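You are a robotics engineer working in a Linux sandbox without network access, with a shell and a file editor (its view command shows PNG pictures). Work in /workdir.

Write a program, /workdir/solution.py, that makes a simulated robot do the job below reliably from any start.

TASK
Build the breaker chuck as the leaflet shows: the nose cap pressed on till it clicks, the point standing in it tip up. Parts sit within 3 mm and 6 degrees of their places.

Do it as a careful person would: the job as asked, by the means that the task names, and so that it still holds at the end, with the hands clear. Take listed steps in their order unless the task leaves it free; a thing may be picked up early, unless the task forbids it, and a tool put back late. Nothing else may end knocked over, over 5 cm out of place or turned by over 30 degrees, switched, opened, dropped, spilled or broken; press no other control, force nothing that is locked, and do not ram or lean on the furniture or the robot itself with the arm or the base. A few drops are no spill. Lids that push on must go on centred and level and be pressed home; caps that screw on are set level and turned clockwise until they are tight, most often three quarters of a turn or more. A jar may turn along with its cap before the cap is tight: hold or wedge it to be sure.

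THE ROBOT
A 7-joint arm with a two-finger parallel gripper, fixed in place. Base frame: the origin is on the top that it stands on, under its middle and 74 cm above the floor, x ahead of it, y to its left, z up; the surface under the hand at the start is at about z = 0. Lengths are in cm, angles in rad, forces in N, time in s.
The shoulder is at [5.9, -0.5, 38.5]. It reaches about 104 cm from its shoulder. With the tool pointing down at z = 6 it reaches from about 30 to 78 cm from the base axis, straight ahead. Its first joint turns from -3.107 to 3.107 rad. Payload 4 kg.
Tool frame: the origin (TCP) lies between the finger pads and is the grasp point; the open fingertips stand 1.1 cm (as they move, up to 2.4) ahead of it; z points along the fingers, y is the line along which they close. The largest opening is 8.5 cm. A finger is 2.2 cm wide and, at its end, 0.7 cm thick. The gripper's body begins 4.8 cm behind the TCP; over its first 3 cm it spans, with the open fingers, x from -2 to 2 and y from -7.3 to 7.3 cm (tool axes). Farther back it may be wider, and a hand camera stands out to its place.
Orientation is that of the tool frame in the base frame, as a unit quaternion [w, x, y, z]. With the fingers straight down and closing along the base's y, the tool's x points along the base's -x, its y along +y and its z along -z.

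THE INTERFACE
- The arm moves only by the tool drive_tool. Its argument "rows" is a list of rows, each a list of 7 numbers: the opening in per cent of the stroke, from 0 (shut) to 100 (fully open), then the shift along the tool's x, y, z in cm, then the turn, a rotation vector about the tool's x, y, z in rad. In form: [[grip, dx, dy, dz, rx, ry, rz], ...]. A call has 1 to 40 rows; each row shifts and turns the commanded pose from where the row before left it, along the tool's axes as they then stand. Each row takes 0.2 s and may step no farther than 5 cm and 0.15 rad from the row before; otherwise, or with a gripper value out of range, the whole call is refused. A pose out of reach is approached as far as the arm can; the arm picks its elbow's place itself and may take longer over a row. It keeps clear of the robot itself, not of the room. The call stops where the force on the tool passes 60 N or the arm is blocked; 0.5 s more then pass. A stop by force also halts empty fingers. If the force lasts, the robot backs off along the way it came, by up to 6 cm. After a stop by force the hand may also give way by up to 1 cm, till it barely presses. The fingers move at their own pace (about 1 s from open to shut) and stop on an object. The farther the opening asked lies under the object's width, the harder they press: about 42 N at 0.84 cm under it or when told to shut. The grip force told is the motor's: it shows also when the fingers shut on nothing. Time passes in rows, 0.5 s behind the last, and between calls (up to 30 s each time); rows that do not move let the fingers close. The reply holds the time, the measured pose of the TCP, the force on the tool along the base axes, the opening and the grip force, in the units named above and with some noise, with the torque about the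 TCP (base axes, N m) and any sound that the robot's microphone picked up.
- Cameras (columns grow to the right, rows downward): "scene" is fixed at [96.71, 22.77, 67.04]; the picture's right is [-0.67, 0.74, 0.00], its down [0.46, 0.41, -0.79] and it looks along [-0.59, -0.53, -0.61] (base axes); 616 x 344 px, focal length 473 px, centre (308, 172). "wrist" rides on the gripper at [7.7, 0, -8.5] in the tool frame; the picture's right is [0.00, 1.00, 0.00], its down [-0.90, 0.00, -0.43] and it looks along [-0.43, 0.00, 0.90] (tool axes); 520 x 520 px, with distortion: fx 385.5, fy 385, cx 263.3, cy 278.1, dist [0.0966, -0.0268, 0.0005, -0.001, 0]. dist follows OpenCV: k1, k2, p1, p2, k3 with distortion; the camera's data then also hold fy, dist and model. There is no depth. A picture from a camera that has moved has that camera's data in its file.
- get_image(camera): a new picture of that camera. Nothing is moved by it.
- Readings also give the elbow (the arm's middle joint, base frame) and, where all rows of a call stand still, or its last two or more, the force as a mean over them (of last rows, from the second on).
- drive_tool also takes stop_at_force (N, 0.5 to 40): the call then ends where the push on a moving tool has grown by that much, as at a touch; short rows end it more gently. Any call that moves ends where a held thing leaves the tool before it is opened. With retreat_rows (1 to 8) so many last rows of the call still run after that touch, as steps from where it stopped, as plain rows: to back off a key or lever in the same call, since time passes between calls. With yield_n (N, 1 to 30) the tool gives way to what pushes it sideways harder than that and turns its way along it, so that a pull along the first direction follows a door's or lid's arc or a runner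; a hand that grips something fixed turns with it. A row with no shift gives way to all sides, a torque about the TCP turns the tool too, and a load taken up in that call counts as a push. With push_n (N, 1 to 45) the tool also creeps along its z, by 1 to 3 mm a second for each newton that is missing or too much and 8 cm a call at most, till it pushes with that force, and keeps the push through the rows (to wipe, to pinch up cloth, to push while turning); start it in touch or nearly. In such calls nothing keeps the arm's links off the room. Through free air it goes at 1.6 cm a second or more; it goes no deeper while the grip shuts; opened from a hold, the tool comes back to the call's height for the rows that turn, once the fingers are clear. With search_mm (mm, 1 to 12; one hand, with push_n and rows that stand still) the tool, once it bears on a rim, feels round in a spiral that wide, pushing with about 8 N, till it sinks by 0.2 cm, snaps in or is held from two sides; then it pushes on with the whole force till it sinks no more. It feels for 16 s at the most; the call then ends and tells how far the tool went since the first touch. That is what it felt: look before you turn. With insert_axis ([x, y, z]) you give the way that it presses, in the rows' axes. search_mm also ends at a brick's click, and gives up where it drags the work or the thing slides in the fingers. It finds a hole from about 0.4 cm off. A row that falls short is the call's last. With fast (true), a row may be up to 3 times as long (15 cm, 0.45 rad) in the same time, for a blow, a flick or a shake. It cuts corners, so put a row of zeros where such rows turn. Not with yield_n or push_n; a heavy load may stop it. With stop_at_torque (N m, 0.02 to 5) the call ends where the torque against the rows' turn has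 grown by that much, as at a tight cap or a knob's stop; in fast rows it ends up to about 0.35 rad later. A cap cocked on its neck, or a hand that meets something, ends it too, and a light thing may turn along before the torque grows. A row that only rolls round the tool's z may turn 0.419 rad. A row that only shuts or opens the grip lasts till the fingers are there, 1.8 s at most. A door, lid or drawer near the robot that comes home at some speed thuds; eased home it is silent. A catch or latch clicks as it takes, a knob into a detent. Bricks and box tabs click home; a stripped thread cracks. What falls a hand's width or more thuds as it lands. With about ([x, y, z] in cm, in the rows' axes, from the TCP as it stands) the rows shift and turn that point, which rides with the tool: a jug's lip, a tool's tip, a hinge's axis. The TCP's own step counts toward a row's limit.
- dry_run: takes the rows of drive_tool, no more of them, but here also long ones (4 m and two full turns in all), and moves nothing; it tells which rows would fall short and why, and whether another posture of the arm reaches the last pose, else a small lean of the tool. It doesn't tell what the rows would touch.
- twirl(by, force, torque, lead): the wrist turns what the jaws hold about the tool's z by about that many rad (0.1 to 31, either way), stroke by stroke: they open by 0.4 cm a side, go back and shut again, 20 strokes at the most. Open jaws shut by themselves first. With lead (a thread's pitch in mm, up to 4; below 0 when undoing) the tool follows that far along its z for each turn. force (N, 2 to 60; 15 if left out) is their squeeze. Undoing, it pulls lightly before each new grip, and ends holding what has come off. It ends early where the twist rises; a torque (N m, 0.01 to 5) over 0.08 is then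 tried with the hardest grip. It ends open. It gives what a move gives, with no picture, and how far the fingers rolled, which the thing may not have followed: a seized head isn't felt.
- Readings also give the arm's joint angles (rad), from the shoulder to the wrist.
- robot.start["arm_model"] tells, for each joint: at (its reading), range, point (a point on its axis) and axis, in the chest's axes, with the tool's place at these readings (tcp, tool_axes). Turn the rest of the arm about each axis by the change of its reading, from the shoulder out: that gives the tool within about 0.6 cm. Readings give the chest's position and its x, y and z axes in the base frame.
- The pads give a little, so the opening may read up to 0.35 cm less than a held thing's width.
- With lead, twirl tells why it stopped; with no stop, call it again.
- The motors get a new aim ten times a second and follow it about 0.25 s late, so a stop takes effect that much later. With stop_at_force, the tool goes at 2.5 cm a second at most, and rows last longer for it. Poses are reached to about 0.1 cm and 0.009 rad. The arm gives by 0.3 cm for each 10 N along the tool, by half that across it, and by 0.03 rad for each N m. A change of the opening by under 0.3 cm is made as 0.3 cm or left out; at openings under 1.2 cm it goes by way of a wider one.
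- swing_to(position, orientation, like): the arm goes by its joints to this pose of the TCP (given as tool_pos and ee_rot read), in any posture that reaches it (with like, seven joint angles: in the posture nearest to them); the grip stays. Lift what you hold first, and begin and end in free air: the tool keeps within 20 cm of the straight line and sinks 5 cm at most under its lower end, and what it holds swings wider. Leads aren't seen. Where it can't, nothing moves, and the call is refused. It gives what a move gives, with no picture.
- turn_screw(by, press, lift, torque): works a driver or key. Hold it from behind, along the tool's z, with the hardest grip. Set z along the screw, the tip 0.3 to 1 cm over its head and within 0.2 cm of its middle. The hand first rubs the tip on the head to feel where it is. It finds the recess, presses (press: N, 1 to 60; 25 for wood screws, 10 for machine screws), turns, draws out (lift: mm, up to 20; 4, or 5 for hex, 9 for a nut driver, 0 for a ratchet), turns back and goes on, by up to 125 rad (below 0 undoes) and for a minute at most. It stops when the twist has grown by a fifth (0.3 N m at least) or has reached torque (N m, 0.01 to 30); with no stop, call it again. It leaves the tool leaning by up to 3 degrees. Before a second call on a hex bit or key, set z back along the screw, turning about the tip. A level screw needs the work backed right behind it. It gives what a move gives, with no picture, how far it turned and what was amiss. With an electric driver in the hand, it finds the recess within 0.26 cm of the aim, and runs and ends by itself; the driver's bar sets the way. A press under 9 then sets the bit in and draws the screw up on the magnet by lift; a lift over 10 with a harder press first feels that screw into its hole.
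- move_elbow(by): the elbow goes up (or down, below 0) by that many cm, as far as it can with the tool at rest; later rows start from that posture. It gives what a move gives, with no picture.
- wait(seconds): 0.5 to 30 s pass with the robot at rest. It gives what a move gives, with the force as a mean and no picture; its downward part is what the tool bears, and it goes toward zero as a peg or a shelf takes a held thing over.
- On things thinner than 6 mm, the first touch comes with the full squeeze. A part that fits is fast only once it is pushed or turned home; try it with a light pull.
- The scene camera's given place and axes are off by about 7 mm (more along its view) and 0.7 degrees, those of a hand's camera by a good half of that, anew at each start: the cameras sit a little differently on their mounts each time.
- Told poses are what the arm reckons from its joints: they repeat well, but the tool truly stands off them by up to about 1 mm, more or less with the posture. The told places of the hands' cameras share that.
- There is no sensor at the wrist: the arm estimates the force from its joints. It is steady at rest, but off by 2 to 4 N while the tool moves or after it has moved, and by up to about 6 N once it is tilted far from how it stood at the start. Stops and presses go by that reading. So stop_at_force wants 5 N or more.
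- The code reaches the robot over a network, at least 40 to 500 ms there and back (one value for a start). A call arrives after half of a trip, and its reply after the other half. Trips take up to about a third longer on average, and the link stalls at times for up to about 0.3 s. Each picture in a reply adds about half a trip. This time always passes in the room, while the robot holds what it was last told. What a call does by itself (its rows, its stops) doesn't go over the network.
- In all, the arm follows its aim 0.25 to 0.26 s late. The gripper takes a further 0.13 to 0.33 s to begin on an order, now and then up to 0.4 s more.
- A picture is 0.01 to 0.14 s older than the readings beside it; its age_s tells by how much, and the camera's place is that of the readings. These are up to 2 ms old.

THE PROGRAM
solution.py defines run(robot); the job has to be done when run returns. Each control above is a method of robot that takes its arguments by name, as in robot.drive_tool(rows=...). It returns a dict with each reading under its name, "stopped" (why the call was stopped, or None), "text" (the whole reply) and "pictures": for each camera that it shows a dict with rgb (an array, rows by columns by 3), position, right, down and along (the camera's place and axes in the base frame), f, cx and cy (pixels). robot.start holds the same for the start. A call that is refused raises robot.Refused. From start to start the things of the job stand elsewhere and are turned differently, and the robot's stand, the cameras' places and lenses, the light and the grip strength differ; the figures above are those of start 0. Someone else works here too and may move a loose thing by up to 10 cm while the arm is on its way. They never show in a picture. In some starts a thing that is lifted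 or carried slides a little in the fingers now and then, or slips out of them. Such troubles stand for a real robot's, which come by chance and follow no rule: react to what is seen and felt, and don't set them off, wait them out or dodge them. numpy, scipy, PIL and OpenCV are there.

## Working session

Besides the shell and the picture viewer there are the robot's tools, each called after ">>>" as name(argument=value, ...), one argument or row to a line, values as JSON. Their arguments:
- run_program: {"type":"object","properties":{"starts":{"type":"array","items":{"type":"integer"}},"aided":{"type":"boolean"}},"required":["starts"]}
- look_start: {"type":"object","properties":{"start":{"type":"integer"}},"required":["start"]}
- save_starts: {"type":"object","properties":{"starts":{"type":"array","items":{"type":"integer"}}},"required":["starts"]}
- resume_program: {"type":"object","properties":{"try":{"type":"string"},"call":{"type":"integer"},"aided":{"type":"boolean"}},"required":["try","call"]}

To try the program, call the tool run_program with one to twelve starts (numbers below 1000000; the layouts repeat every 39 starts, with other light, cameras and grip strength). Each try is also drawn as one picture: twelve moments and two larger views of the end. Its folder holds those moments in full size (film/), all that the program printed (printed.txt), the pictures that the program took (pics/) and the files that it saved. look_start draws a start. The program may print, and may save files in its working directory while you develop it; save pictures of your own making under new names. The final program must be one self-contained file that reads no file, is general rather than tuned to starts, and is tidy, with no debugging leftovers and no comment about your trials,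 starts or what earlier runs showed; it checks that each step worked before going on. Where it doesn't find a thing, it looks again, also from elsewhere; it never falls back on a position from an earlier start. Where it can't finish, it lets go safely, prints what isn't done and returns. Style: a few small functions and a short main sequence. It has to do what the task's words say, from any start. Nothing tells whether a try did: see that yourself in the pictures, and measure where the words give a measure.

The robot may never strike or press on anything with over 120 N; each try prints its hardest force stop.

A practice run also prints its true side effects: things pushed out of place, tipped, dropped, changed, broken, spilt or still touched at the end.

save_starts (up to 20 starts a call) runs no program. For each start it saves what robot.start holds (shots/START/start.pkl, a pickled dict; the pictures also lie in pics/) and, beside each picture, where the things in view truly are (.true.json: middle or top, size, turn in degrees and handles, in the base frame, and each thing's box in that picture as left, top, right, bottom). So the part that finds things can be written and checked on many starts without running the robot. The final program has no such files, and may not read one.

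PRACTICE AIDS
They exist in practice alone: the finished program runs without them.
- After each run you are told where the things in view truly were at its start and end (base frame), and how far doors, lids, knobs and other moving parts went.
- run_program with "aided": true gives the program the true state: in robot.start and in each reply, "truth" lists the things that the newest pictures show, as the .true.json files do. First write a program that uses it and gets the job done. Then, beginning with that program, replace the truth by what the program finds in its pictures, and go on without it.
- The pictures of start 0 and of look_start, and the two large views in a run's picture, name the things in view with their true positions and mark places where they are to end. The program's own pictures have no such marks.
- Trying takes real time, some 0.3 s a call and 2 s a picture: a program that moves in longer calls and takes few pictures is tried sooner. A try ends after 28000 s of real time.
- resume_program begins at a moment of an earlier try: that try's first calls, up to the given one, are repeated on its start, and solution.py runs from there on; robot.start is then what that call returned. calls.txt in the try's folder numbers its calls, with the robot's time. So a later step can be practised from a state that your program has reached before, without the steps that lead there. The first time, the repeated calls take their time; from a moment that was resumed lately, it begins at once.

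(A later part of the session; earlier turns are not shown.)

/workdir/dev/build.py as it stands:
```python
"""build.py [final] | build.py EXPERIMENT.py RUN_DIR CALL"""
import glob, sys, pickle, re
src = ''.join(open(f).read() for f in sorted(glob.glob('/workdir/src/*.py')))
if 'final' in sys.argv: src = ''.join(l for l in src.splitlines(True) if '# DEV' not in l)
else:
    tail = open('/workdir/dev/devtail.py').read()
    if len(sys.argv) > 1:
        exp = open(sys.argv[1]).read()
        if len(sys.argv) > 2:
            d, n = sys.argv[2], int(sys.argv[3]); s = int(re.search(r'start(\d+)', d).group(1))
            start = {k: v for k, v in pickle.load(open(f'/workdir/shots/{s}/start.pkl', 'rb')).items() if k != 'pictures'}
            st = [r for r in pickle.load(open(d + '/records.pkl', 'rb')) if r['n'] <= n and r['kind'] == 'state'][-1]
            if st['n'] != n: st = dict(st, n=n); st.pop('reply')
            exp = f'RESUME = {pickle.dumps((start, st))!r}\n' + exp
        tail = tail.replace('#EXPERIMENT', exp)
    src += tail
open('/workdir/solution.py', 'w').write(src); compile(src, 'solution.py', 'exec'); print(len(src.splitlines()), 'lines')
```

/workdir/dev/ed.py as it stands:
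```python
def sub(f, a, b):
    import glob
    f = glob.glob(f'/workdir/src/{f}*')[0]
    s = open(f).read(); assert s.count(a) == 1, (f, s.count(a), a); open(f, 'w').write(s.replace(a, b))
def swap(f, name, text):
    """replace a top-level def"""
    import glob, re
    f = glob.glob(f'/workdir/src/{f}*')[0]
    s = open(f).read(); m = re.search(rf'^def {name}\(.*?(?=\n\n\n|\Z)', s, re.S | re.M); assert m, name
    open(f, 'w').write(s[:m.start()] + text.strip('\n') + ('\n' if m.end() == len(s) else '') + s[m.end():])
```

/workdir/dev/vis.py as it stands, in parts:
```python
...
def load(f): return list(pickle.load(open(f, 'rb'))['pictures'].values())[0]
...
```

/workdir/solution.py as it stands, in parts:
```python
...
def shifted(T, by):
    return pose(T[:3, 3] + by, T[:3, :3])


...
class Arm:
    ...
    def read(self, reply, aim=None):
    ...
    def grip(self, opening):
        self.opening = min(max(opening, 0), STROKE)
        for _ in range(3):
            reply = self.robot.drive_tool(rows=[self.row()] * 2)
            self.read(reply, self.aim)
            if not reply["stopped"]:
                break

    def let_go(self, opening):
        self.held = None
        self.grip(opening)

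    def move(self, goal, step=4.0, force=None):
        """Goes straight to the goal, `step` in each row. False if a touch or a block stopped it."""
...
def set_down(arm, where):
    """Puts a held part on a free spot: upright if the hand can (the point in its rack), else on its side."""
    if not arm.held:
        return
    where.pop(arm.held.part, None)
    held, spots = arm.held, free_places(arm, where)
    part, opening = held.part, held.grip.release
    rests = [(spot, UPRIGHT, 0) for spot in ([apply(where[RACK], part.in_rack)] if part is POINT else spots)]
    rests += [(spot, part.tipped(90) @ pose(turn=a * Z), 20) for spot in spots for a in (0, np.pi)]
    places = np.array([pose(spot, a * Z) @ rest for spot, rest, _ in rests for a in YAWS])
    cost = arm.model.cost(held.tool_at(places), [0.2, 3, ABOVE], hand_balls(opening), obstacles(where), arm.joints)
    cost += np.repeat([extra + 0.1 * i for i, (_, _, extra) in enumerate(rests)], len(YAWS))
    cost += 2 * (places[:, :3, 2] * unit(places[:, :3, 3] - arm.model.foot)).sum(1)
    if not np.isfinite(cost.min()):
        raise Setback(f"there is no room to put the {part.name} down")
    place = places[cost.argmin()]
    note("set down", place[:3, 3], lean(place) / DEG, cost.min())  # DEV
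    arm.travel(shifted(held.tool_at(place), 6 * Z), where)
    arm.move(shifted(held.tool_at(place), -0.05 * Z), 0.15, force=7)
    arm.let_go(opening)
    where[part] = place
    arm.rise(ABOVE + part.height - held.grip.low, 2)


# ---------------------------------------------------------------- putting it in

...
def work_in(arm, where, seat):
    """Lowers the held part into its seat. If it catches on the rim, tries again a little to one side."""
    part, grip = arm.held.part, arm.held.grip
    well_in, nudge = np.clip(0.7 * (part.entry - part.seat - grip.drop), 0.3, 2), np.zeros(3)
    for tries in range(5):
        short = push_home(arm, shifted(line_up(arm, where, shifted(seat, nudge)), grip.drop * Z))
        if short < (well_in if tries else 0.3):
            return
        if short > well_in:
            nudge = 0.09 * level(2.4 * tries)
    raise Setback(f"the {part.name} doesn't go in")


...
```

```bash
cd /workdir && cat src/60_survey.py src/40_hand.py
```

```text
# ---------------------------------------------------------------- looking round

YAWS = np.arange(-180, 180, 15) * DEG
SURE, LIKELY = 0.58, 0.45       # merits of a find
WORKSPACE = np.array([40, 10]), 70      # middle and radius of a disc that covers the bench before the robot


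def look_at(arm, where, place, distance, slant=0.0, sides=(0.0,)):
    """A wrist picture of the place from about this distance, slanting by this angle to one of these sides."""
    options = np.array(list(product(YAWS, np.arange(-25, 70, 10) * DEG, (1, 1.2))))
    tools = np.array([pose(place) @ tool_turn(a, t) @ pose(-apply(CAMERA, k * distance * Z))
                      for a, t, k in options])
    wanted = np.array([np.cos(slant) * Z + np.sin(slant) * level(side) for side in sides])
    cost = arm.model.cost(tools, [0], hand_balls(STROKE), obstacles(where))
    cost += 12 * (1 - (-(tools @ CAMERA)[:, :3, 2] @ wanted.T).max(1)) + 0.5 * options[:, 1] ** 2 + 3 * options[:, 2]
    if not np.isfinite(cost.min()):
        raise Setback("there is no place to look from")
    note("look", place, options[cost.argmin()] / [DEG, DEG, 1], cost.min() - 3)  # DEV
    if arm.opening < STROKE:
        arm.grip(STROKE)
    arm.travel(tools[cost.argmin()], where)
    return arm.look()


def flanking(T, turn=0.0):
    """The two directions square to a pose's x axis, turned by this angle."""
    return heading(T[:3, 1]) + turn + np.array([0, np.pi])


def alone(view, where, thing):
    """The view without all the other things, but for those that the thing may stand on or before."""
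    but = [thing, UNSEEN] + [RACK] * (thing in (*ROLLERS, POINT)) + [WALL] * (thing is LEAFLET)
    return view.without([(other, T) for other, T in obstacles(where) if other not in but], 2)


def find_anywhere(view, where, thing, rests=(UPRIGHT,)):
    near, radius = (where[SPINDLE][:3, 3], 60) if SPINDLE in where else WORKSPACE
    found = best_of(find(alone(view, where, thing), thing, near, radius, rest) for rest in rests)
    note("spot", thing.name, found.merit, *([found.pose[:3, 3], lean(found.pose) / DEG] if found.merit else []), level=1)  # DEV
    return Find(found.merit + 0.15 * (thing is SPINDLE), found.pose)


def loose(where):
    """The parts that stand upright on the bench."""
    return [part for part in STEPS if part in where and where[part][2, 3] < 0.1]


def spot(view, where, things):
    """Brings what is known of these upright things up to date with the picture."""
    for thing in things:
        known, clear = thing in where, alone(view, where, thing)
        if not known or in_sight(clear, thing, where[thing]):
            found = find(clear, thing, where[thing][:3, 3], 6) if known else find_anywhere(view, where, thing)
            note("refresh", thing.name, found.merit, *([found.pose[:3, 3], found.pose[:3, 3] - where[thing][:3, 3], 0] if known and found.merit else []), level=1 if known else 2)  # DEV
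            if found.merit > (LIKELY if known and thing is SPINDLE else SURE):
                where[thing] = found.pose


def outlooks(arm, where):
    """Pictures of what is under the hand, then of the whole bench."""
    if SPINDLE in where:
        middle = where[SPINDLE][:3, 3]
        places = [middle + r * level(a * DEG) for r, n in ((14, 3), (28, 6)) for a in np.arange(n) * 360 / n]
    else:
        places = [arm.model.foot + 45 * level(a * DEG) for a in (30, 0, -30, 60, 90, -65)]
    for i, place in enumerate([arm.tool[:3, 3] * [1, 1, 0], *places]):
        with suppress(Setback):
            view = look_at(arm, where, place, 50 if i else 40)
            spot(view, where, loose(where))
            yield view
        if i % 4 == 1:
            yield arm.overlook()


def inspect(arm, where, part, T):
    """Looks closely from two sides at what may be the part at this pose. Returns the find."""
    views = []
    for side in heading(T[:3, 2]) + np.array([0, np.pi]):
        with suppress(Setback):
            view = look_at(arm, {**where, part: T}, part.middle(T), 17 + 2 * part.size, 28 * DEG, [side])
            views.append(alone(view, where, part))
    found = identify(views, part, part.middle(T))
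    record("inspect", part=part.name, where={k.name: v for k, v in where.items()}, T=T, views=[(v.camera, np.packbits(v.blind)) for v in views])  # DEV
    note("inspect", part.name, found.merit, *([part.middle(found.pose), lean(found.pose) / DEG] if found.merit else []), truth(arm, part)[:34])  # DEV
    return found


def leads(arm, where, thing):
    """Finds worth following up: the clear ones as the hand looks round, then the best of the doubtful ones."""
    followed, doubtful = [], []
    for view in outlooks(arm, where):
        found = find_anywhere(view.without(followed, 4), where, thing, getattr(thing, "rests", [UPRIGHT]))
        if found.merit > SURE:
            followed.append((thing, found.pose))
            yield found
        elif found.merit > 0.35:
            doubtful.append(found)
    for found in sorted(doubtful, key=lambda found: -found.merit)[:6]:
        if all(apart(found.pose, T) > 4 for _, T in followed):
            followed.append((thing, found.pose))
            yield found


def search(arm, where, thing):
    """Looks from place to place until the thing is found and noted. False if it isn't."""
    best = best_of([])
    for found in leads(arm, where, thing):
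        best = best_of([best, inspect(arm, where, thing, found.pose) if thing in STEPS else found])
        if best.merit > SURE:
            break
    if best.merit > LIKELY:
        where[thing] = best.pose
    return thing in where


def spindle_in(view, T, span):
    """The spindle's pose as this picture shows it, the pockets' direction included."""
    fits = [fit(view, SPINDLE, T @ pose(turn=a * Z), span) for a in (0, np.pi / 2)]
    return max(fits, key=lambda F: edge_match(view, SPINDLE, F))


def calibrate(arm, where):
    """Measures the spindle from several sides, and with it how the camera sits on the hand."""
    outward, sightings = heading(where[SPINDLE][:3, 3] - arm.model.foot), []
    for side, slant, distance in ((0, 0, 28), (-100, 25, 25), (0, 40, 22), (100, 25, 25)):
        view = look_at(arm, where, where[SPINDLE][:3, 3] + 4 * Z, distance, slant * DEG, [outward + side * DEG])
        T = spindle_in(view, where[SPINDLE], [1.4, 1.4, 0.4, 0.008, 0.008, 0.04])
        note("calib", T[:3, 3], heading(T[:3, 0]) / DEG, edge_match(view, SPINDLE, T))  # DEV
        if edge_match(view, SPINDLE, T) > 0.45:
            sightings.append((view, T, arm.tool))
    if len(sightings) < 3:
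        del where[SPINDLE]
        raise Setback("the spindle can't be measured")
    marks = np.vstack([rectangle(4.5, 4.5, 1.5)[::6, :3], circle(1, TUBE_TOP)[::6, :3], circle(2, 3.6)[::6, :3]])
    first = sightings[0][1]
    flip = [pose(turn=np.pi / 2 * round(turn_between(T, first)[2] / (np.pi / 2)) * Z) for _, T, _ in sightings]
    pixels = [view.project(apply(T @ F, marks)) for (view, T, _), F in zip(sightings, flip)]

    def misses(x):
        for view, _, tool in sightings:
            view.camera = tool @ CAMERA @ pose(x[:3], x[3:6])
        P = apply(pose([x[6], x[7], 0], x[8] * Z), marks)
        found = [view.project(P) - uv for (view, _, _), uv in zip(sightings, pixels)]
        return np.r_[np.ravel(found) / 2, x[:3] / 0.4, x[3:6] / 0.008]

    x = least_squares(misses, np.r_[np.zeros(6), first[:2, 3], heading(first[:3, 0])], x_scale="jac").x
    note("mount", x[:3], x[3:6] / DEG, "spindle", x[6:8], x[8] / DEG, "rms px", 2 * misses(x)[:-6].std())  # DEV
    arm.mount = CAMERA @ pose(x[:3], x[3:6])
    turns = [pose([x[6], x[7], 0], (x[8] + a) * Z) for a in (0, np.pi / 2)]
    where[SPINDLE] = max(turns, key=lambda T: sum(edge_match(view, SPINDLE, T) for view, _, _ in sightings))
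    note("pockets", [sum(edge_match(view, SPINDLE, T) for view, _, _ in sightings) for T in turns])  # DEV


def stock_rack(arm, where):
    """Finds which end of the rack holds the point, and notes the parts that stand in it."""
    for turn in (0, 0.8, -0.8):
        view = look_at(arm, where, where[RACK][:3, 3] + 6 * Z, 38, 25 * DEG, flanking(where[RACK], turn))
        rack = find(view, RACK, where[RACK][:3, 3], 7)
        if rack.merit < LIKELY:
            continue
        ends = [rack.pose @ pose(turn=a * Z) for a in (0, np.pi)]
        merits = [merit(view, POINT, fit(view, POINT, T @ pose(POINT.in_rack), [0.4, 0.4, 0, 0, 0, 0])) for T in ends]
        note("rack ends", merits, rack.merit, rack.pose[:3, 3] - where[RACK][:3, 3])  # DEV
        if max(merits) > min(merits) + 0.15:
            where[RACK] = ends[np.argmax(merits)]
            where.update({part: where[RACK] @ pose(part.in_rack) for part in STEPS if part.in_rack})
            return
    del where[RACK]
    raise Setback("the point isn't seen in the rack")


def survey(arm, where):
    """Finds everything on the bench and measures the spindle closely."""
    fixtures, parts = [SPINDLE, RACK, LEAFLET], [BUFFER, SLEEVE, SPRING, RING, CAP]
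    if not where:
        spot(View(arm.robot.start["pictures"]["scene"]), where, fixtures + parts)
        arm.rise(43 - arm.aim[2, 3])
    for thing in fixtures:
        if thing not in where and not search(arm, where, thing):
            raise Setback(f"the {thing.name} is nowhere to be seen")
        if thing is SPINDLE:
            # the scene camera errs for all things much as it does for the spindle
            view, before = look_at(arm, where, where[SPINDLE][:3, 3], 55), dict(where)
            spot(view, where, [SPINDLE])
            error = before[SPINDLE][:3, 3] - where[SPINDLE][:3, 3]
            where.update({other: shifted(T, -error) for other, T in before.items() if other is not SPINDLE})
            spot(view, where, [RACK, LEAFLET, *parts])
    stock_rack(arm, where)
    calibrate(arm, where)
    with suppress(Setback):
        view = look_at(arm, where, apply(where[LEAFLET], [0, -6, 8]), 55, 25 * DEG, [heading(-where[LEAFLET][:3, 1])])
        spot(view, where, [LEAFLET, *loose(where)])
    for part in parts:
        if part not in where:
            search(arm, where, part)


# ---------------------------------------------------------------- the hand and the arm's geometry

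STROKE = 8.5
CAMERA = pose([7.68, 0, -8.48], -0.4443 * Y) @ pose(turn=np.pi / 2 * Z)     # in the tool's frame


def fingertip(opening):
    """How far the fingertips stand ahead of the TCP."""
    return np.sqrt(5.75 ** 2 - (opening / 2 - 0.55) ** 2) - 3.3


def tool_turn(yaw, tilt):
    """Fingers down with the camera towards `yaw`; a positive tilt leans the fingers that way."""
    return pose(turn=yaw * Z) @ pose(turn=np.pi * X) @ pose(turn=tilt * Y)


def finger_shape(opening):
    """The fingers as the wrist camera sees them."""
    y, z = opening / 2, fingertip(opening)
    pad = [(1.15, y, z), (1.15, y + 0.8, z), (1.15, y, z - 3.8), (1.15, y + 2.2, z - 3.8)]
    link = [(1.5, y, z - 3.8), (1.5, y + 3, z - 3.8), (2, y + 5, -6), (2, min(y, 1), -7)]
    return Shape("fingers", [Hull(np.array(p) * [sx, sy, 1] for p in piece for sx in (1, -1))
                             for piece in (pad, link) for sy in (1, -1)])


def hand_balls(opening):
    """Balls that fill the hand: centre, radius and the room wanted round each."""
    y, z = opening / 2, fingertip(opening)
    half = [(x, y + 0.35, z - back, 0.35, 1) for x in (-0.75, 0, 0.75) for back in (0.35, 1.1, 2)]
    half += [(x, y + 0.8, z - 3, 0.8, 1) for x in (-0.35, 0.35)]
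    half += [(0, y + 1.5, z - 4.6, 1.5, 2), (0, 5.3, -6.8, 2, 3), (0, 2.6, -6.8, 2, 1), (6.5, 3, -16, 3, 3)]
    middle = [(0, 0, -6.8, 2, 0.5), (0, 0, -10, 4, 3), (8.3, 0, -9.8, 2.4, 3), (5, 0, -12.5, 2.8, 3),
              (-3.4, 0, -11, 2.8, 3)] + [(0, 0, back, 4.8, 3) for back in (-15, -20, -25, -31)]
    return np.vstack([half, np.array(half) * [1, -1, 1, 1, 1], middle])


class Kinematics:
    """The arm's joints; all methods take stacks of postures or poses."""

    def __init__(self, start):
        model, chest = start["arm_model"], pose(start["chest position"], np.array(start["chest axes"]).T)
        self.at, self.limits = np.array(model["at"]), np.array(model["range"])
        self.points, self.axes = apply(chest, model["point"]), unit(np.array(model["axis"]) @ chest[:3, :3].T)
        turn = Rotation.from_matrix(np.array(model["tool_axes"]).T).as_matrix()
        self.tool = chest @ pose(model["tcp"], turn)
        self.foot = self.points[0] * [1, 1, 0]
        self.upper, self.fore, self.hand = (np.linalg.norm(b - a) for a, b in (
            self.points[[1, 3]], self.points[[3, 5]], (self.points[5], self.tool[:3, 3])))

    def forward(self, q):
        """The tool poses, and a point on and the axis of each joint."""
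        T, points, axes = np.tile(np.eye(4), (len(q), 1, 1)), [], []
        for point, axis, angles in zip(self.points, self.axes, (q - self.at).T):
            points.append(T[:, :3, :3] @ point + T[:, :3, 3])
            axes.append(T[:, :3, :3] @ axis)
            T = T @ pose(point) @ poses(np.outer(angles, np.r_[0, 0, 0, axis])) @ pose(-point)
        return T @ self.tool, np.stack(points, 1), np.stack(axes, 1)

    def solve(self, T):
        """Elbow-up postures for these tool poses; NaN where one is out of reach."""
        wrist = T[:, :3, 3] - self.hand * T[:, :3, 2]
        way = wrist - self.foot - self.points[1, 2] * Z
        q, free = np.zeros((len(T), 7)), [0, 1, 3]
        bend = ((way ** 2).sum(1) - self.upper ** 2 - self.fore ** 2) / (2 * self.upper * self.fore)
        q[:, 0], q[:, 3] = heading(way.T), np.arccos(np.clip(bend, -0.9, 0.99))
        q[:, 1] = np.arccos(unit(way)[:, 2]) - q[:, 3] * self.fore / (self.upper + self.fore)
        for _ in range(4):
            _, points, axes = self.forward(q)
            J = np.cross(axes[:, free], points[:, 5:6] - points[:, free])
            miss = (wrist - points[:, 5])[..., None]
            q[:, free] += np.linalg.solve(J @ J.swapaxes(1, 2) + np.eye(3), J @ miss)[..., 0].clip(-0.3, 0.3)
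        straight, points, _ = self.forward(q)
        M = T[:, :3, :3].swapaxes(1, 2) @ straight[:, :3, :3]
        side = np.where(M[:, 2, 0] > 0.25 * np.abs(M[:, 2, 1]), -1, 1)
        q[:, 4] = np.arctan2(side * M[:, 2, 1], -side * M[:, 2, 0])
        q[:, 5] = side * np.arccos(M[:, 2, 2].clip(-1, 1))
        q[:, 6] = np.arctan2(side * M[:, 1, 2], side * M[:, 0, 2])
        q[np.linalg.norm(wrist - points[:, 5], axis=1) > 0.2] = np.nan
        return q

    def strain(self, q):
        """A cost for postures near a joint's limit, a stretched elbow or a straight wrist."""
        room = np.minimum(q - self.limits[:, 0], self.limits[:, 1] - q)
        room[:, 3] = np.minimum(room[:, 3], q[:, 3] - 0.12)
        cost = 3 * (np.maximum(1 - room / 0.45, 0) ** 2).sum(1) + np.maximum(1 - np.abs(q[:, 5]) / 0.3, 0)
        return np.where((room > 0.07).all(1), cost + 0.1 * np.abs(q[:, 4]) + 0.1 * np.abs(q[:, 6]), np.inf)

    def crowding(self, q, balls, obstacles):
        """A cost for how near the hand's balls and the forearm come to the (shape, pose) obstacles."""
        T, points, _ = self.forward(np.nan_to_num(q))
        forearm = np.linspace(points[:, 3], points[:, 5], 5, endpoint=False).swapaxes(0, 1)
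        centres = np.concatenate([placed(balls[:, [0, 1, 2] * 2], T)[..., :3], forearm], axis=1)
        radius, wanted = np.vstack([balls[:, 3:], [(5, 4)] * 5]).T
        gaps = [np.where(wanted > 1, centres[..., 2] - 1, 10 * centres[..., 2] - 3) - radius]
        gaps += [shape.distance(apply(inv(P), centres)) - radius for shape, P in obstacles]
        least = (np.array(gaps) / wanted).min(-1)
        return np.where(least.min(0) > 0, 4 * (np.maximum(1 - least, 0) ** 2).sum(0), np.inf)

    def cost(self, T, rises, balls, obstacles, posture=None):
        """The cost of each tool pose with those at these heights above it, and of getting there from the posture."""
        costs = []
        for rise in rises:
            q = self.solve(pose(rise * Z) @ T)
            cost = self.strain(q)
            able = np.isfinite(cost)
            if able.any():
                cost[able] += self.crowding(q[able], balls, obstacles)
                cost[able] += 0 if posture is None else 0.15 * np.abs(q[able] - posture).sum(1)
            costs.append(cost)
        return np.max(costs, axis=0)
```

```bash
cd /workdir && cp -r src src_v7 && python - <<'E'
exec(open('/workdir/dev/ed.py').read())
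sub('70', """    arm.let_go(opening)
    where[part] = place
""", """    arm.let_go(opening)
    if held.grip.offset:
        # the bench strips off a ring that clings to the finger in its bore
        arm.move(shifted(arm.aim, -0.3 * Z), 0.1)
    where[part] = place
""")
sub('70', """    well_in, nudge = np.clip(0.7 * (part.entry - part.seat - grip.drop), 0.3, 2), np.zeros(3)
""", """    depth = part.entry - part.seat - grip.drop
    well_in, nudge = min(depth - 0.3, 0.7 * depth, 2), np.zeros(3)
""")
sub('70', """        if short < (well_in if tries else 0.3):
""", """        if short < (well_in if tries else min(well_in, 0.3)):
""")
E
python dev/build.py final && awk 'length>120' solution.py | wc -l; python -m pyflakes solution.py 2>&1 | head
```

```text
1467 lines
0
python3.13: No module named pyflakes
```

>>> run_program(
  starts=[154,155,156,157,158,159,160,161,162,163,164,185],
)

```text
start 154: the program ran to its end; ended at 507 s after 262 calls; force stops 0; side effects: none; picture: runs/037_start154/film.png
truly, at the start (base frame, cm): locking roller middle [35.3, 35.6, 3.4], turned 9.0 degrees; locking roller middle [39.5, 36.3, 3.4], turned 9.0 degrees; locking ring middle [71.0, 39.7, 1.1], turned -176.0 degrees; coil spring middle [75.0, 23.4, 1.2], turned 170.0 degrees; buffer ring middle [66.9, 28.6, 0.6], turned -128.0 degrees; grip sleeve middle [85.0, 39.7, 2.0], turned -60.0 degrees; short breaker point middle [30.8, 34.9, 8.4], turned 9.0 degrees; rubber nose cap middle [35.0, 42.1, 0.9], turned -153.0 degrees
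truly, at the end (base frame, cm): locking ring middle [54.6, 34.6, 4.7], turned 178.0 degrees; grip sleeve middle [54.6, 34.5, 7.7], turned 53.0 degrees; short breaker point middle [54.5, 34.6, 14.0], turned 39.0 degrees; rubber nose cap middle [54.5, 34.6, 10.7], turned -133.0 degrees
Trying again: the buffer ring isn't between the fingers.
The chuck is built.

start 155: the program ran to its end; ended at 409 s after 223 calls; force stops 0; side effects: none; picture: runs/037_start155/film.png
truly, at the start (base frame, cm): locking roller middle [25.3, 20.6, 3.4], turned 9.0 degrees; locking roller middle [29.5, 21.3, 3.4], turned 9.0 degrees; locking ring middle [57.8, 32.4, 1.1], turned -147.0 degrees; coil spring middle [62.6, 11.9, 1.2], turned -53.0 degrees; buffer ring middle [68.0, 25.2, 0.6], turned 66.0 degrees; grip sleeve middle [45.8, 32.4, 2.0], turned -22.0 degrees; short breaker point middle [20.8, 19.9, 8.4], turned 9.0 degrees; rubber nose cap middle [35.8, 32.0, 0.9], turned -108.0 degrees; chuck leaflet middle [39.5, 51.1, 13.3], turned 9.0 degrees
truly, at the end (base frame, cm): locking ring middle [44.5, 19.6, 4.7], turned 132.0 degrees; grip sleeve middle [44.5, 19.7, 7.7], turned 2.0 degrees; short breaker point middle [44.5, 19.6, 14.0], turned -66.0 degrees; rubber nose cap middle [44.5, 19.6, 10.7], turned -130.0 degrees; chuck leaflet middle [39.5, 51.1, 13.3], turned 9.0 degrees
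The chuck is built.

start 156: the program ran to its end; ended at 487 s after 238 calls; force stops 0; side effects: none; picture: runs/037_start156/film.png
truly, at the start (base frame, cm): locking roller middle [69.7, -20.6, 3.4], turned -171.0 degrees; locking roller middle [65.5, -21.3, 3.4], turned -171.0 degrees; locking ring middle [48.7, -32.3, 1.1], turned -19.0 degrees; coil spring middle [18.8, -28.6, 1.2], turned -153.0 degrees; buffer ring middle [28.8, -37.9, 0.6], turned -36.0 degrees; grip sleeve middle [27.1, -14.5, 2.0], turned -75.0 degrees; short breaker point middle [74.2, -19.9, 8.4], turned -171.0 degrees; rubber nose cap middle [29.3, -28.2, 0.9], turned -6.0 degrees
truly, at the end (base frame, cm): locking ring middle [50.4, -19.7, 4.7], turned -55.0 degrees; grip sleeve middle [50.4, -19.6, 7.7], turned -66.0 degrees; short breaker point middle [50.5, -19.6, 14.0], turned -171.0 degrees; rubber nose cap middle [50.5, -19.6, 10.7], turned 80.0 degrees
The chuck is built.

start 157: the program ran to its end; ended at 435 s after 225 calls; force stops 0; side effects: none; picture: runs/037_start157/film.png
truly, at the start (base frame, cm): locking roller middle [25.3, 30.6, 3.4], turned 9.0 degrees; locking roller middle [29.5, 31.3, 3.4], turned 9.0 degrees; locking ring middle [36.6, 13.0, 1.1], turned -38.0 degrees; coil spring middle [69.7, 33.9, 1.2], turned -152.0 degrees; buffer ring middle [69.7, 26.7, 0.6], turned 113.0 degrees; grip sleeve middle [58.0, 32.4, 2.0], turned -114.0 degrees; short breaker point middle [20.8, 29.9, 8.4], turned 9.0 degrees; rubber nose cap middle [27.0, 37.7, 0.9], turned 9.0 degrees; chuck leaflet middle [34.6, 57.3, 13.3], turned 14.0 degrees
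truly, at the end (base frame, cm): locking ring middle [44.5, 29.7, 4.7], turned -59.0 degrees; grip sleeve middle [44.6, 29.6, 7.7], turned -75.0 degrees; short breaker point middle [44.5, 29.6, 14.0], turned -66.0 degrees; rubber nose cap middle [44.5, 29.6, 10.7], turned 17.0 degrees
The chuck is built.

start 158: the program ran to its end; ended at 546 s after 244 calls; force stops 0; side effects: none; picture: runs/037_start158/film.png
truly, at the start (base frame, cm): locking roller middle [25.3, 35.6, 3.4], turned 9.0 degrees; locking roller middle [29.5, 36.3, 3.4], turned 9.0 degrees; locking ring middle [53.7, 42.7, 1.1], turned 55.0 degrees; coil spring middle [41.1, 47.7, 1.2], turned -110.0 degrees; buffer ring middle [31.3, 18.8, 0.6], turned 144.0 degrees; grip sleeve middle [57.9, 23.2, 2.0], turned 80.0 degrees; short breaker point middle [20.8, 34.9, 8.4], turned 9.0 degrees; rubber nose cap middle [63.2, 36.8, 0.9], turned 131.0 degrees
truly, at the end (base frame, cm): locking ring middle [44.6, 34.6, 4.7], turned 49.0 degrees; grip sleeve middle [44.6, 34.7, 7.7], turned 104.0 degrees; short breaker point middle [44.5, 34.6, 14.0], turned 39.0 degrees; rubber nose cap middle [44.5, 34.6, 10.7], turned 139.0 degrees
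Trying again: the buffer ring isn't between the fingers.
The chuck is built.

start 159: the program ran to its end; ended at 495 s after 225 calls; force stops 0; side effects: none; picture: runs/037_start159/film.png
truly, at the start (base frame, cm): locking roller middle [35.3, 35.6, 3.4], turned 9.0 degrees; locking roller middle [39.5, 36.3, 3.4], turned 9.0 degrees; locking ring middle [67.3, 34.9, 1.1], turned -68.0 degrees; coil spring middle [76.5, 33.4, 1.2], turned -7.0 degrees; buffer ring middle [58.1, 45.3, 0.6], turned 127.0 degrees; grip sleeve middle [82.7, 45.4, 2.0], turned -116.0 degrees; short breaker point middle [30.8, 34.9, 8.4], turned 9.0 degrees; rubber nose cap middle [23.9, 38.4, 0.9], turned 180.0 degrees; chuck leaflet middle [43.4, 63.3, 13.3], turned 2.0 degrees
truly, at the end (base frame, cm): locking ring middle [54.5, 34.7, 4.7], turned -74.0 degrees; grip sleeve middle [54.4, 34.6, 7.7], turned -2.0 degrees; short breaker point middle [54.5, 34.6, 14.0], turned 39.0 degrees; rubber nose cap middle [54.5, 34.6, 10.7], turned -126.0 degrees
The chuck is built.

start 160: the program ran to its end; ended at 420 s after 227 calls; force stops 0; side effects: none; picture: runs/037_start160/film.png
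truly, at the start (base frame, cm): locking roller middle [36.0, 7.3, 3.4], turned -36.0 degrees; locking roller middle [39.4, 4.8, 3.4], turned -36.0 degrees; locking ring middle [77.2, -26.2, 1.1], turned 35.0 degrees; coil spring middle [63.9, -4.3, 1.2], turned 151.0 degrees; buffer ring middle [39.7, -19.9, 0.6], turned 159.0 degrees; grip sleeve middle [54.5, 5.1, 2.0], turned 127.0 degrees; short breaker point middle [32.3, 10.0, 8.4], turned -36.0 degrees; rubber nose cap middle [33.4, -2.8, 0.9], turned 5.0 degrees; chuck leaflet middle [69.2, 16.1, 13.3], turned -42.0 degrees
truly, at the end (base frame, cm): locking ring middle [48.8, -6.9, 4.7], turned 149.0 degrees; grip sleeve middle [49.0, -6.9, 7.7], turned 121.0 degrees; short breaker point middle [48.8, -7.0, 14.0], turned -111.0 degrees; rubber nose cap middle [48.9, -7.0, 10.7], turned -1.0 degrees; chuck leaflet middle [69.2, 16.1, 13.3], turned -42.0 degrees
The chuck is built.

start 161: the program ran to its end; ended at 584 s after 276 calls; force stops 0; side effects: none; picture: runs/037_start161/film.png
truly, at the start (base frame, cm): locking roller middle [40.3, 30.6, 3.4], turned 9.0 degrees; locking roller middle [44.5, 31.3, 3.4], turned 9.0 degrees; locking ring middle [52.7, 39.9, 1.1], turned -30.0 degrees; coil spring middle [52.4, 19.8, 1.2], turned 119.0 degrees; buffer ring middle [63.7, 40.5, 0.6], turned 156.0 degrees; grip sleeve middle [70.2, 13.6, 2.0], turned -154.0 degrees; short breaker point middle [35.8, 29.9, 8.4], turned 9.0 degrees; rubber nose cap middle [43.1, 38.0, 0.9], turned 21.0 degrees; chuck leaflet middle [51.2, 55.4, 13.3], turned -1.0 degrees
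truly, at the end (base frame, cm): locking ring middle [59.6, 29.6, 4.7], turned -97.0 degrees; grip sleeve middle [59.6, 29.5, 7.7], turned -130.0 degrees; short breaker point middle [59.5, 29.6, 14.0], turned 39.0 degrees; rubber nose cap middle [59.5, 29.6, 10.7], turned 45.0 degrees
Trying again: the locking ring doesn't go in.
The chuck is built.

start 162: the program ran to its end; ended at 773 s after 394 calls; force stops 0; side effects: none; picture: runs/037_start162/film.png
truly, at the start (base frame, cm): locking roller middle [69.7, -20.6, 3.4], turned -171.0 degrees; locking roller middle [65.5, -21.3, 3.4], turned -171.0 degrees; locking ring middle [43.3, -32.0, 1.1], turned -4.0 degrees; coil spring middle [45.8, -9.6, 1.2], turned 141.0 degrees; buffer ring middle [22.5, -41.0, 0.6], turned -57.0 degrees; grip sleeve middle [25.0, -24.7, 2.0], turned -76.0 degrees; short breaker point middle [74.2, -19.9, 8.4], turned -171.0 degrees; rubber nose cap middle [86.5, -11.9, 0.9], turned 5.0 degrees; chuck leaflet middle [53.0, -50.7, 13.3], turned -174.0 degrees
truly, at the end (base frame, cm): locking ring middle [50.5, -19.6, 4.7], turned 20.0 degrees; grip sleeve middle [50.5, -19.5, 7.7], turned 4.0 degrees; short breaker point middle [50.5, -19.6, 14.0], turned -171.0 degrees; rubber nose cap middle [50.5, -19.6, 10.7], turned -102.0 degrees
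Trying again: the buffer ring slipped in the fingers.
Trying again: the fingers met something at the buffer ring.
Trying again: the fingers met something at the buffer ring.
Trying again: the fingers met something at the buffer ring.
Trying again: the buffer ring doesn't go in.
Trying again: the buffer ring isn't where it was thought to be.
The chuck is built.

start 163: the program ran to its end; ended at 413 s after 225 calls; force stops 0; side effects: none; picture: runs/037_start163/film.png
truly, at the start (base frame, cm): locking roller middle [56.8, 41.8, 3.4], turned -126.0 degrees; locking roller middle [54.3, 38.4, 3.4], turned -126.0 degrees; locking ring middle [47.0, 16.9, 1.1], turned -122.0 degrees; coil spring middle [36.5, 2.8, 1.2], turned -84.0 degrees; buffer ring middle [55.7, 27.2, 0.6], turned 129.0 degrees; grip sleeve middle [26.1, 29.5, 2.0], turned 90.0 degrees; short breaker point middle [59.5, 45.5, 8.4], turned -126.0 degrees; rubber nose cap middle [48.0, 46.8, 0.9], turned -69.0 degrees
truly, at the end (base frame, cm): locking ring middle [42.5, 28.9, 4.7], turned -98.0 degrees; grip sleeve middle [42.4, 28.8, 7.7], turned 114.0 degrees; short breaker point middle [42.5, 28.9, 14.0], turned -127.0 degrees; rubber nose cap middle [42.5, 28.9, 10.8], turned -72.0 degrees
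The chuck is built.

start 164: the program ran to its end; ended at 612 s after 305 calls; force stops 0; side effects: none; picture: runs/037_start164/film.png
truly, at the start (base frame, cm): locking roller middle [36.0, 14.3, 3.4], turned -36.0 degrees; locking roller middle [39.4, 11.9, 3.4], turned -36.0 degrees; locking ring middle [63.3, -7.5, 1.1], turned 93.0 degrees; coil spring middle [54.0, -15.2, 1.2], turned -111.0 degrees; buffer ring middle [70.7, -13.3, 0.6], turned -28.0 degrees; grip sleeve middle [45.0, -11.3, 2.0], turned -16.0 degrees; short breaker point middle [32.3, 17.1, 8.4], turned -36.0 degrees; rubber nose cap middle [38.6, 0.7, 0.9], turned 123.0 degrees; chuck leaflet middle [58.4, 27.3, 13.3], turned -49.0 degrees
truly, at the end (base frame, cm): locking ring middle [48.9, 0.1, 4.7], turned 177.0 degrees; grip sleeve middle [49.0, 0.0, 7.7], turned -8.0 degrees; short breaker point middle [48.9, 0.0, 14.0], turned -93.0 degrees; rubber nose cap middle [48.9, 0.1, 10.7], turned 132.0 degrees
Trying again: the second locking roller slipped in the fingers.
Trying again: the second locking roller slipped in the fingers.
The chuck is built.

start 185: the program ran to its end; ended at 493 s after 231 calls; force stops 0; side effects: none; picture: runs/037_start185/film.png
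truly, at the start (base frame, cm): locking roller middle [35.3, 30.6, 3.4], turned 9.0 degrees; locking roller middle [39.5, 31.3, 3.4], turned 9.0 degrees; locking ring middle [73.3, 23.2, 1.1], turned -99.0 degrees; coil spring middle [84.4, 46.0, 1.2], turned 87.0 degrees; buffer ring middle [72.2, 33.4, 0.6], turned 169.0 degrees; grip sleeve middle [43.2, 40.3, 2.0], turned 42.0 degrees; short breaker point middle [30.8, 29.9, 8.4], turned 9.0 degrees; rubber nose cap middle [25.5, 21.6, 0.9], turned -108.0 degrees
truly, at the end (base frame, cm): locking ring middle [54.5, 29.6, 4.7], turned -90.0 degrees; grip sleeve middle [54.6, 29.7, 7.7], turned 21.0 degrees; short breaker point middle [54.5, 29.6, 14.0], turned 54.0 degrees; rubber nose cap middle [54.5, 29.6, 10.7], turned -99.0 degrees
The chuck is built.
```

```bash
cd /workdir && cp solution.py final_v4.py && python dev/sheet.py 037; ls runs/037_start161 runs/037_start162; grep -n "" runs/037_start162/calls.txt | sed -n '140,330p' | cut -c1-170 | head -200
```

```text
runs/037_start161:
calls.txt
film
film.png
pics
printed.txt
solution.py

runs/037_start162:
calls.txt
film
film.png
pics
printed.txt
solution.py
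140:140 268.8 s get_image
141:141 271.7 s drive_tool
142:142 273.7 s swing_to
143:143 273.7 s get_image
144:144 278.2 s swing_to
145:145 281.4 s swing_to
146:146 281.4 s get_image
147:147 285.4 s swing_to
148:148 289.0 s swing_to
149:149 292.8 s swing_to
150:150 292.8 s get_image
151:151 298.2 s drive_tool
152:152 301.8 s swing_to
153:153 301.8 s get_image
154:154 307.1 s swing_to
155:155 311.2 s swing_to
156:156 311.3 s get_image
157:157 313.2 s drive_tool
158:158 316.2 s drive_tool
159:159 318.0 s drive_tool
160:160 320.4 s drive_tool
161:161 322.4 s drive_tool
162:162 325.5 s swing_to
163:163 325.6 s get_image
164:164 331.1 s swing_to
165:165 331.2 s get_image
166:166 334.9 s swing_to
167:167 338.2 s swing_to
168:168 341.5 s swing_to
169:169 342.6 s swing_to
170:170 342.7 s get_image
171:171 348.4 s drive_tool
172:172 350.6 s swing_to
173:173 350.7 s get_image
174:174 356.1 s swing_to
175:175 360.1 s swing_to
176:176 360.2 s get_image
177:177 362.2 s drive_tool
178:178 365.1 s drive_tool
179:179 366.9 s drive_tool
180:180 369.3 s drive_tool
181:181 371.3 s drive_tool
182:182 374.6 s swing_to
183:183 374.6 s get_image
184:184 379.7 s swing_to
185:185 379.7 s get_image
186:186 383.5 s swing_to
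187:187 386.9 s swing_to
188:188 390.3 s swing_to
189:189 390.3 s get_image
190:190 395.4 s drive_tool
191:191 397.3 s swing_to
192:192 397.4 s get_image
193:193 402.6 s swing_to
194:194 406.7 s swing_to
195:195 406.8 s get_image
196:196 408.8 s drive_tool
197:197 411.7 s drive_tool
198:198 413.4 s drive_tool
199:199 415.7 s drive_tool
200:200 417.9 s drive_tool
201:201 420.9 s swing_to
202:202 420.9 s get_image
203:203 424.5 s swing_to
204:204 424.5 s get_image
205:205 428.4 s swing_to
206:206 431.9 s swing_to
207:207 435.4 s swing_to
208:208 435.5 s get_image
209:209 440.5 s drive_tool
210:210 444.2 s swing_to
211:211 447.7 s swing_to
212:212 451.2 s swing_to
213:213 451.3 s get_image
214:214 453.1 s drive_tool
215:215 455.9 s drive_tool
216:216 457.8 s drive_tool
217:217 457.9 s get_image
218:218 459.6 s drive_tool
219:219 461.4 s drive_tool
220:220 462.6 s drive_tool
221:221 462.6 s get_image
222:222 465.6 s swing_to
223:223 466.7 s swing_to
224:224 466.8 s get_image
225:225 469.6 s drive_tool
226:226 469.7 s get_image
227:227 471.6 s drive_tool
228:228 471.6 s get_image
229:229 473.3 s drive_tool
230:230 475.3 s drive_tool
231:231 476.2 s drive_tool
232:232 477.3 s drive_tool
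233:233 477.3 s get_image
234:234 479.3 s drive_tool
235:235 481.3 s drive_tool
236:236 482.5 s drive_tool
237:237 483.5 s drive_tool
238:238 483.6 s get_image
239:239 485.7 s drive_tool
240:240 485.7 s get_image
241:241 487.3 s drive_tool
242:242 489.0 s drive_tool
243:243 490.4 s drive_tool
244:244 491.1 s drive_tool
245:245 491.2 s get_image
246:246 497.5 s drive_tool
247:247 497.5 s get_image
248:248 499.2 s drive_tool
249:249 500.7 s drive_tool
250:250 502.1 s drive_tool
251:251 502.8 s drive_tool
252:252 502.9 s get_image
253:253 505.0 s drive_tool
254:254 505.1 s get_image
255:255 506.7 s drive_tool
256:256 508.1 s drive_tool
257:257 509.4 s drive_tool
258:258 510.4 s drive_tool
259:259 510.4 s get_image
260:260 512.2 s drive_tool
261:261 515.2 s swing_to
262:262 518.9 s swing_to
263:263 522.4 s swing_to
264:264 527.3 s swing_to
265:265 528.4 s swing_to
266:266 537.0 s drive_tool
267:267 538.4 s drive_tool
268:268 539.5 s drive_tool
269:269 541.1 s drive_tool
270:270 542.9 s drive_tool
271:271 544.1 s swing_to
272:272 547.7 s swing_to
273:273 551.3 s swing_to
274:274 552.5 s swing_to
275:275 552.5 s get_image
276:276 554.9 s drive_tool
277:277 556.5 s drive_tool
278:278 559.2 s swing_to
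279:279 561.9 s swing_to
280:280 561.9 s get_image
281:281 566.6 s swing_to
282:282 570.0 s swing_to
283:283 573.4 s swing_to
284:284 573.4 s get_image
285:285 577.4 s swing_to
286:286 580.9 s swing_to
287:287 584.4 s swing_to
288:288 584.5 s get_image
289:289 590.1 s drive_tool
290:290 591.6 s swing_to
291:291 591.6 s get_image
292:292 593.2 s drive_tool
293:293 596.0 s drive_tool
294:294 597.9 s drive_tool
295:295 598.0 s get_image
296:296 599.7 s drive_tool
297:297 601.4 s drive_tool
298:298 602.6 s drive_tool
299:299 602.6 s get_image
300:300 605.6 s swing_to
301:301 606.7 s swing_to
302:302 606.8 s get_image
303:303 609.7 s drive_tool
304:304 609.7 s get_image
305:305 611.4 s drive_tool
306:306 613.1 s drive_tool
307:307 614.5 s drive_tool
308:308 615.6 s drive_tool
309:309 616.4 s drive_tool
310:310 618.2 s drive_tool
311:311 621.6 s swing_to
312:312 621.7 s get_image
313:313 623.5 s drive_tool
314:314 627.0 s swing_to
315:315 630.7 s swing_to
316:316 630.8 s get_image
317:317 633.1 s drive_tool
318:318 636.0 s drive_tool
319:319 638.0 s drive_tool
320:320 638.0 s get_image
321:321 640.0 s drive_tool
322:322 641.7 s drive_tool
323:323 642.9 s drive_tool
324:324 643.0 s get_image
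325:325 647.1 s swing_to
326:326 648.2 s swing_to
327:327 648.2 s get_image
328:328 650.7 s drive_tool
329:329 650.8 s get_image
330:330 652.1 s drive_tool
```

View /workdir/view/a.png

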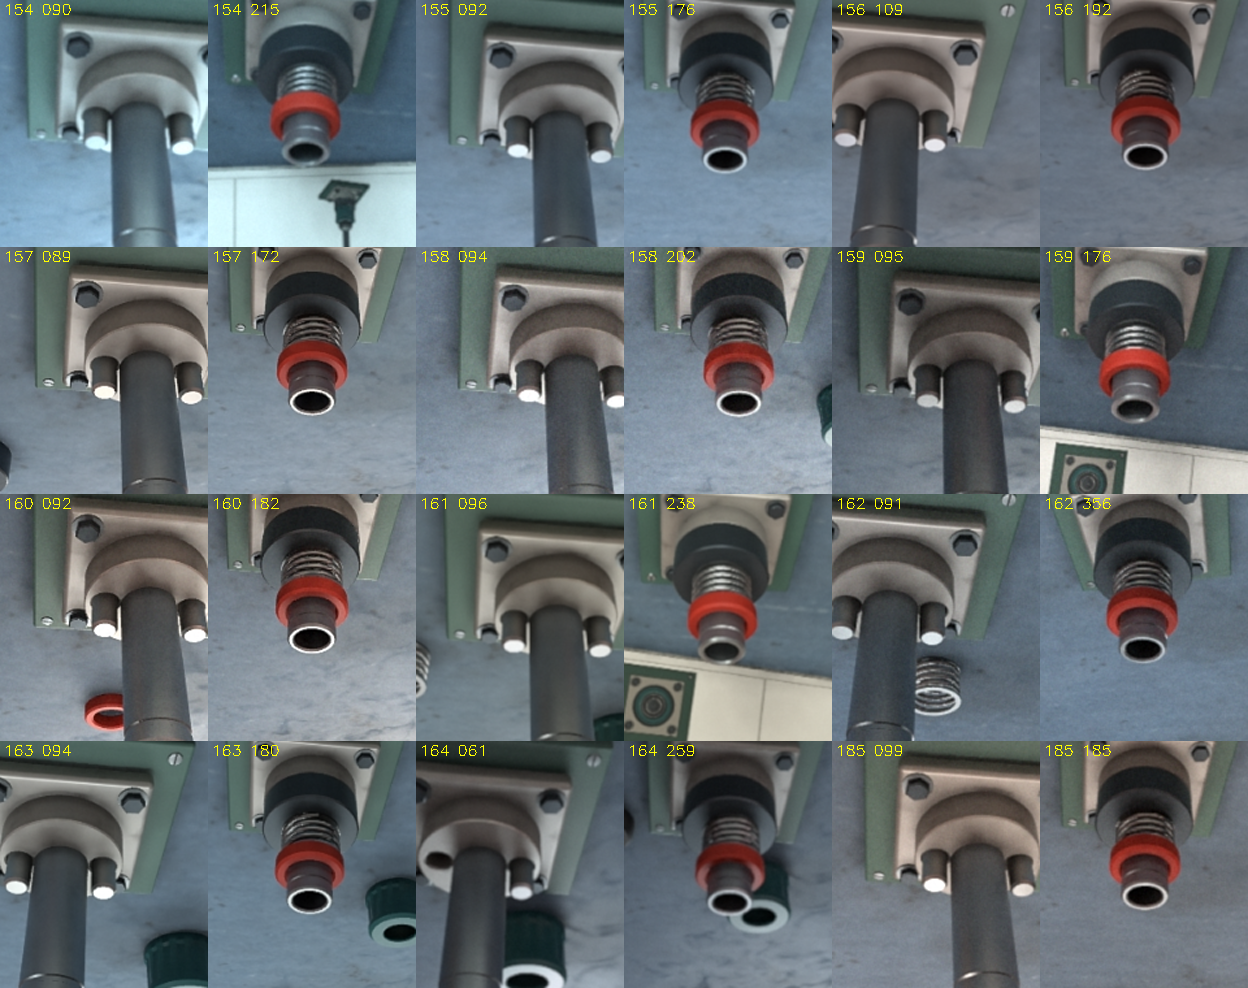

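```bash
cd /workdir && cat dev/pv.py; ls runs/037_start164/pics | grep png | tr '\n' ' ' | cut -c1-1800; echo; ls runs/037_start162/pics | grep png | tr '\n' ' ' | cut -c1-2500
```

```text
from common import *
exec(_load())
ims = []
for a in sys.argv[2:]:
    d, ns = a.split(':'); P = pics_of('runs/' + d)
    ims += [overlay(View(P[int(n)]), [], 1, label=f'{d} {n}') for n in ns.split(',')]
sheet('a', ims, int(sys.argv[1]))
000_scene.png 000_wrist.png 005_wrist.png 008_wrist.png 010_wrist.png 014_wrist.png 018_wrist.png 022_wrist.png 029_wrist.png 035_wrist.png 043_wrist.png 047_wrist.png 051_wrist.png 061_wrist.png 065_wrist.png 074_wrist.png 079_wrist.png 085_wrist.png 089_wrist.png 095_wrist.png 102_wrist.png 110_wrist.png 121_wrist.png 129_wrist.png 132_wrist.png 137_wrist.png 140_wrist.png 145_wrist.png 149_wrist.png 156_wrist.png 163_wrist.png 167_wrist.png 179_wrist.png 182_wrist.png 186_wrist.png 191_wrist.png 195_wrist.png 197_wrist.png 207_wrist.png 211_wrist.png 216_wrist.png 220_wrist.png 223_wrist.png 225_wrist.png 234_wrist.png 237_wrist.png 242_wrist.png 246_wrist.png 248_wrist.png 250_wrist.png 259_wrist.png 263_wrist.png 267_wrist.png 271_wrist.png 275_wrist.png 277_wrist.png 286_wrist.png 293_wrist.png 297_wrist.png 301_wrist.png 305_wrist.png 307_wrist.png 316_wrist.png 326_wrist.png 334_wrist.png 336_wrist.png 338_wrist.png 348_wrist.png 

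000_scene.png 000_wrist.png 005_wrist.png 009_wrist.png 013_wrist.png 016_wrist.png 020_wrist.png 024_wrist.png 026_wrist.png 035_wrist.png 043_wrist.png 047_wrist.png 051_wrist.png 061_wrist.png 066_wrist.png 074_wrist.png 078_wrist.png 081_wrist.png 091_wrist.png 096_wrist.png 100_wrist.png 105_wrist.png 108_wrist.png 110_wrist.png 122_wrist.png 127_wrist.png 132_wrist.png 136_wrist.png 140_wrist.png 142_wrist.png 152_wrist.png 157_wrist.png 161_wrist.png 165_wrist.png 169_wrist.png 172_wrist.png 175_wrist.png 180_wrist.png 184_wrist.png 187_wrist.png 195_wrist.png 197_wrist.png 203_wrist.png 206_wrist.png 210_wrist.png 217_wrist.png 220_wrist.png 224_wrist.png 227_wrist.png 231_wrist.png 238_wrist.png 241_wrist.png 245_wrist.png 251_wrist.png 255_wrist.png 259_wrist.png 262_wrist.png 264_wrist.png 267_wrist.png 272_wrist.png 277_wrist.png 279_wrist.png 284_wrist.png 287_wrist.png 292_wrist.png 294_wrist.png 299_wrist.png 316_wrist.png 322_wrist.png 326_wrist.png 330_wrist.png 334_wrist.png 338_wrist.png 342_wrist.png 345_wrist.png 347_wrist.png 356_wrist.png 360_wrist.png 364_wrist.png 368_wrist.png 371_wrist.png 373_wrist.png 383_wrist.png 387_wrist.png 391_wrist.png 395_wrist.png 400_wrist.png 402_wrist.png 412_wrist.png 421_wrist.png 428_wrist.png 430_wrist.png 432_wrist.png 441_wrist.png 
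```

```bash
cd /workdir && python dev/pv.py 4 037_start164:129,132,137,140 037_start162:169,172,175,180,184,187,195,197 && python - <<'E'
import json
for n in (161,165,169,172,175,180,184,187,195,197,203,206,210,217,220,224,227,231,238,241,245,251,255,259,262,264,267,272,277,279,284,287,292,294,299,316,322,326,330,334,338,342,345,347,356):
    j=json.load(open(f'/workdir/runs/037_start162/pics/{n:03d}_wrist.json'))
    print(n,[round(v,1) for v in j['position']],[round(v,2) for v in j['along']])
E
```

```text
Traceback (most recent call last):
  File "/workdir/dev/pv.py", line 6, in <module>
    ims += [overlay(View(P[int(n)]), [], 1, label=f'{d} {n}') for n in ns.split(',')]
                         ~^^^^^^^^
  File "/workdir/dev/common.py", line 34, in __missing__
    f = fs[calls.index(n)]; j = json.load(open(f[:-3] + 'json')); j['rgb'] = cv2.imread(f)[:, :, ::-1].copy(); j['file'] = f
           ~~~~~~~~~~~^^^
ValueError: 129 is not in list
```

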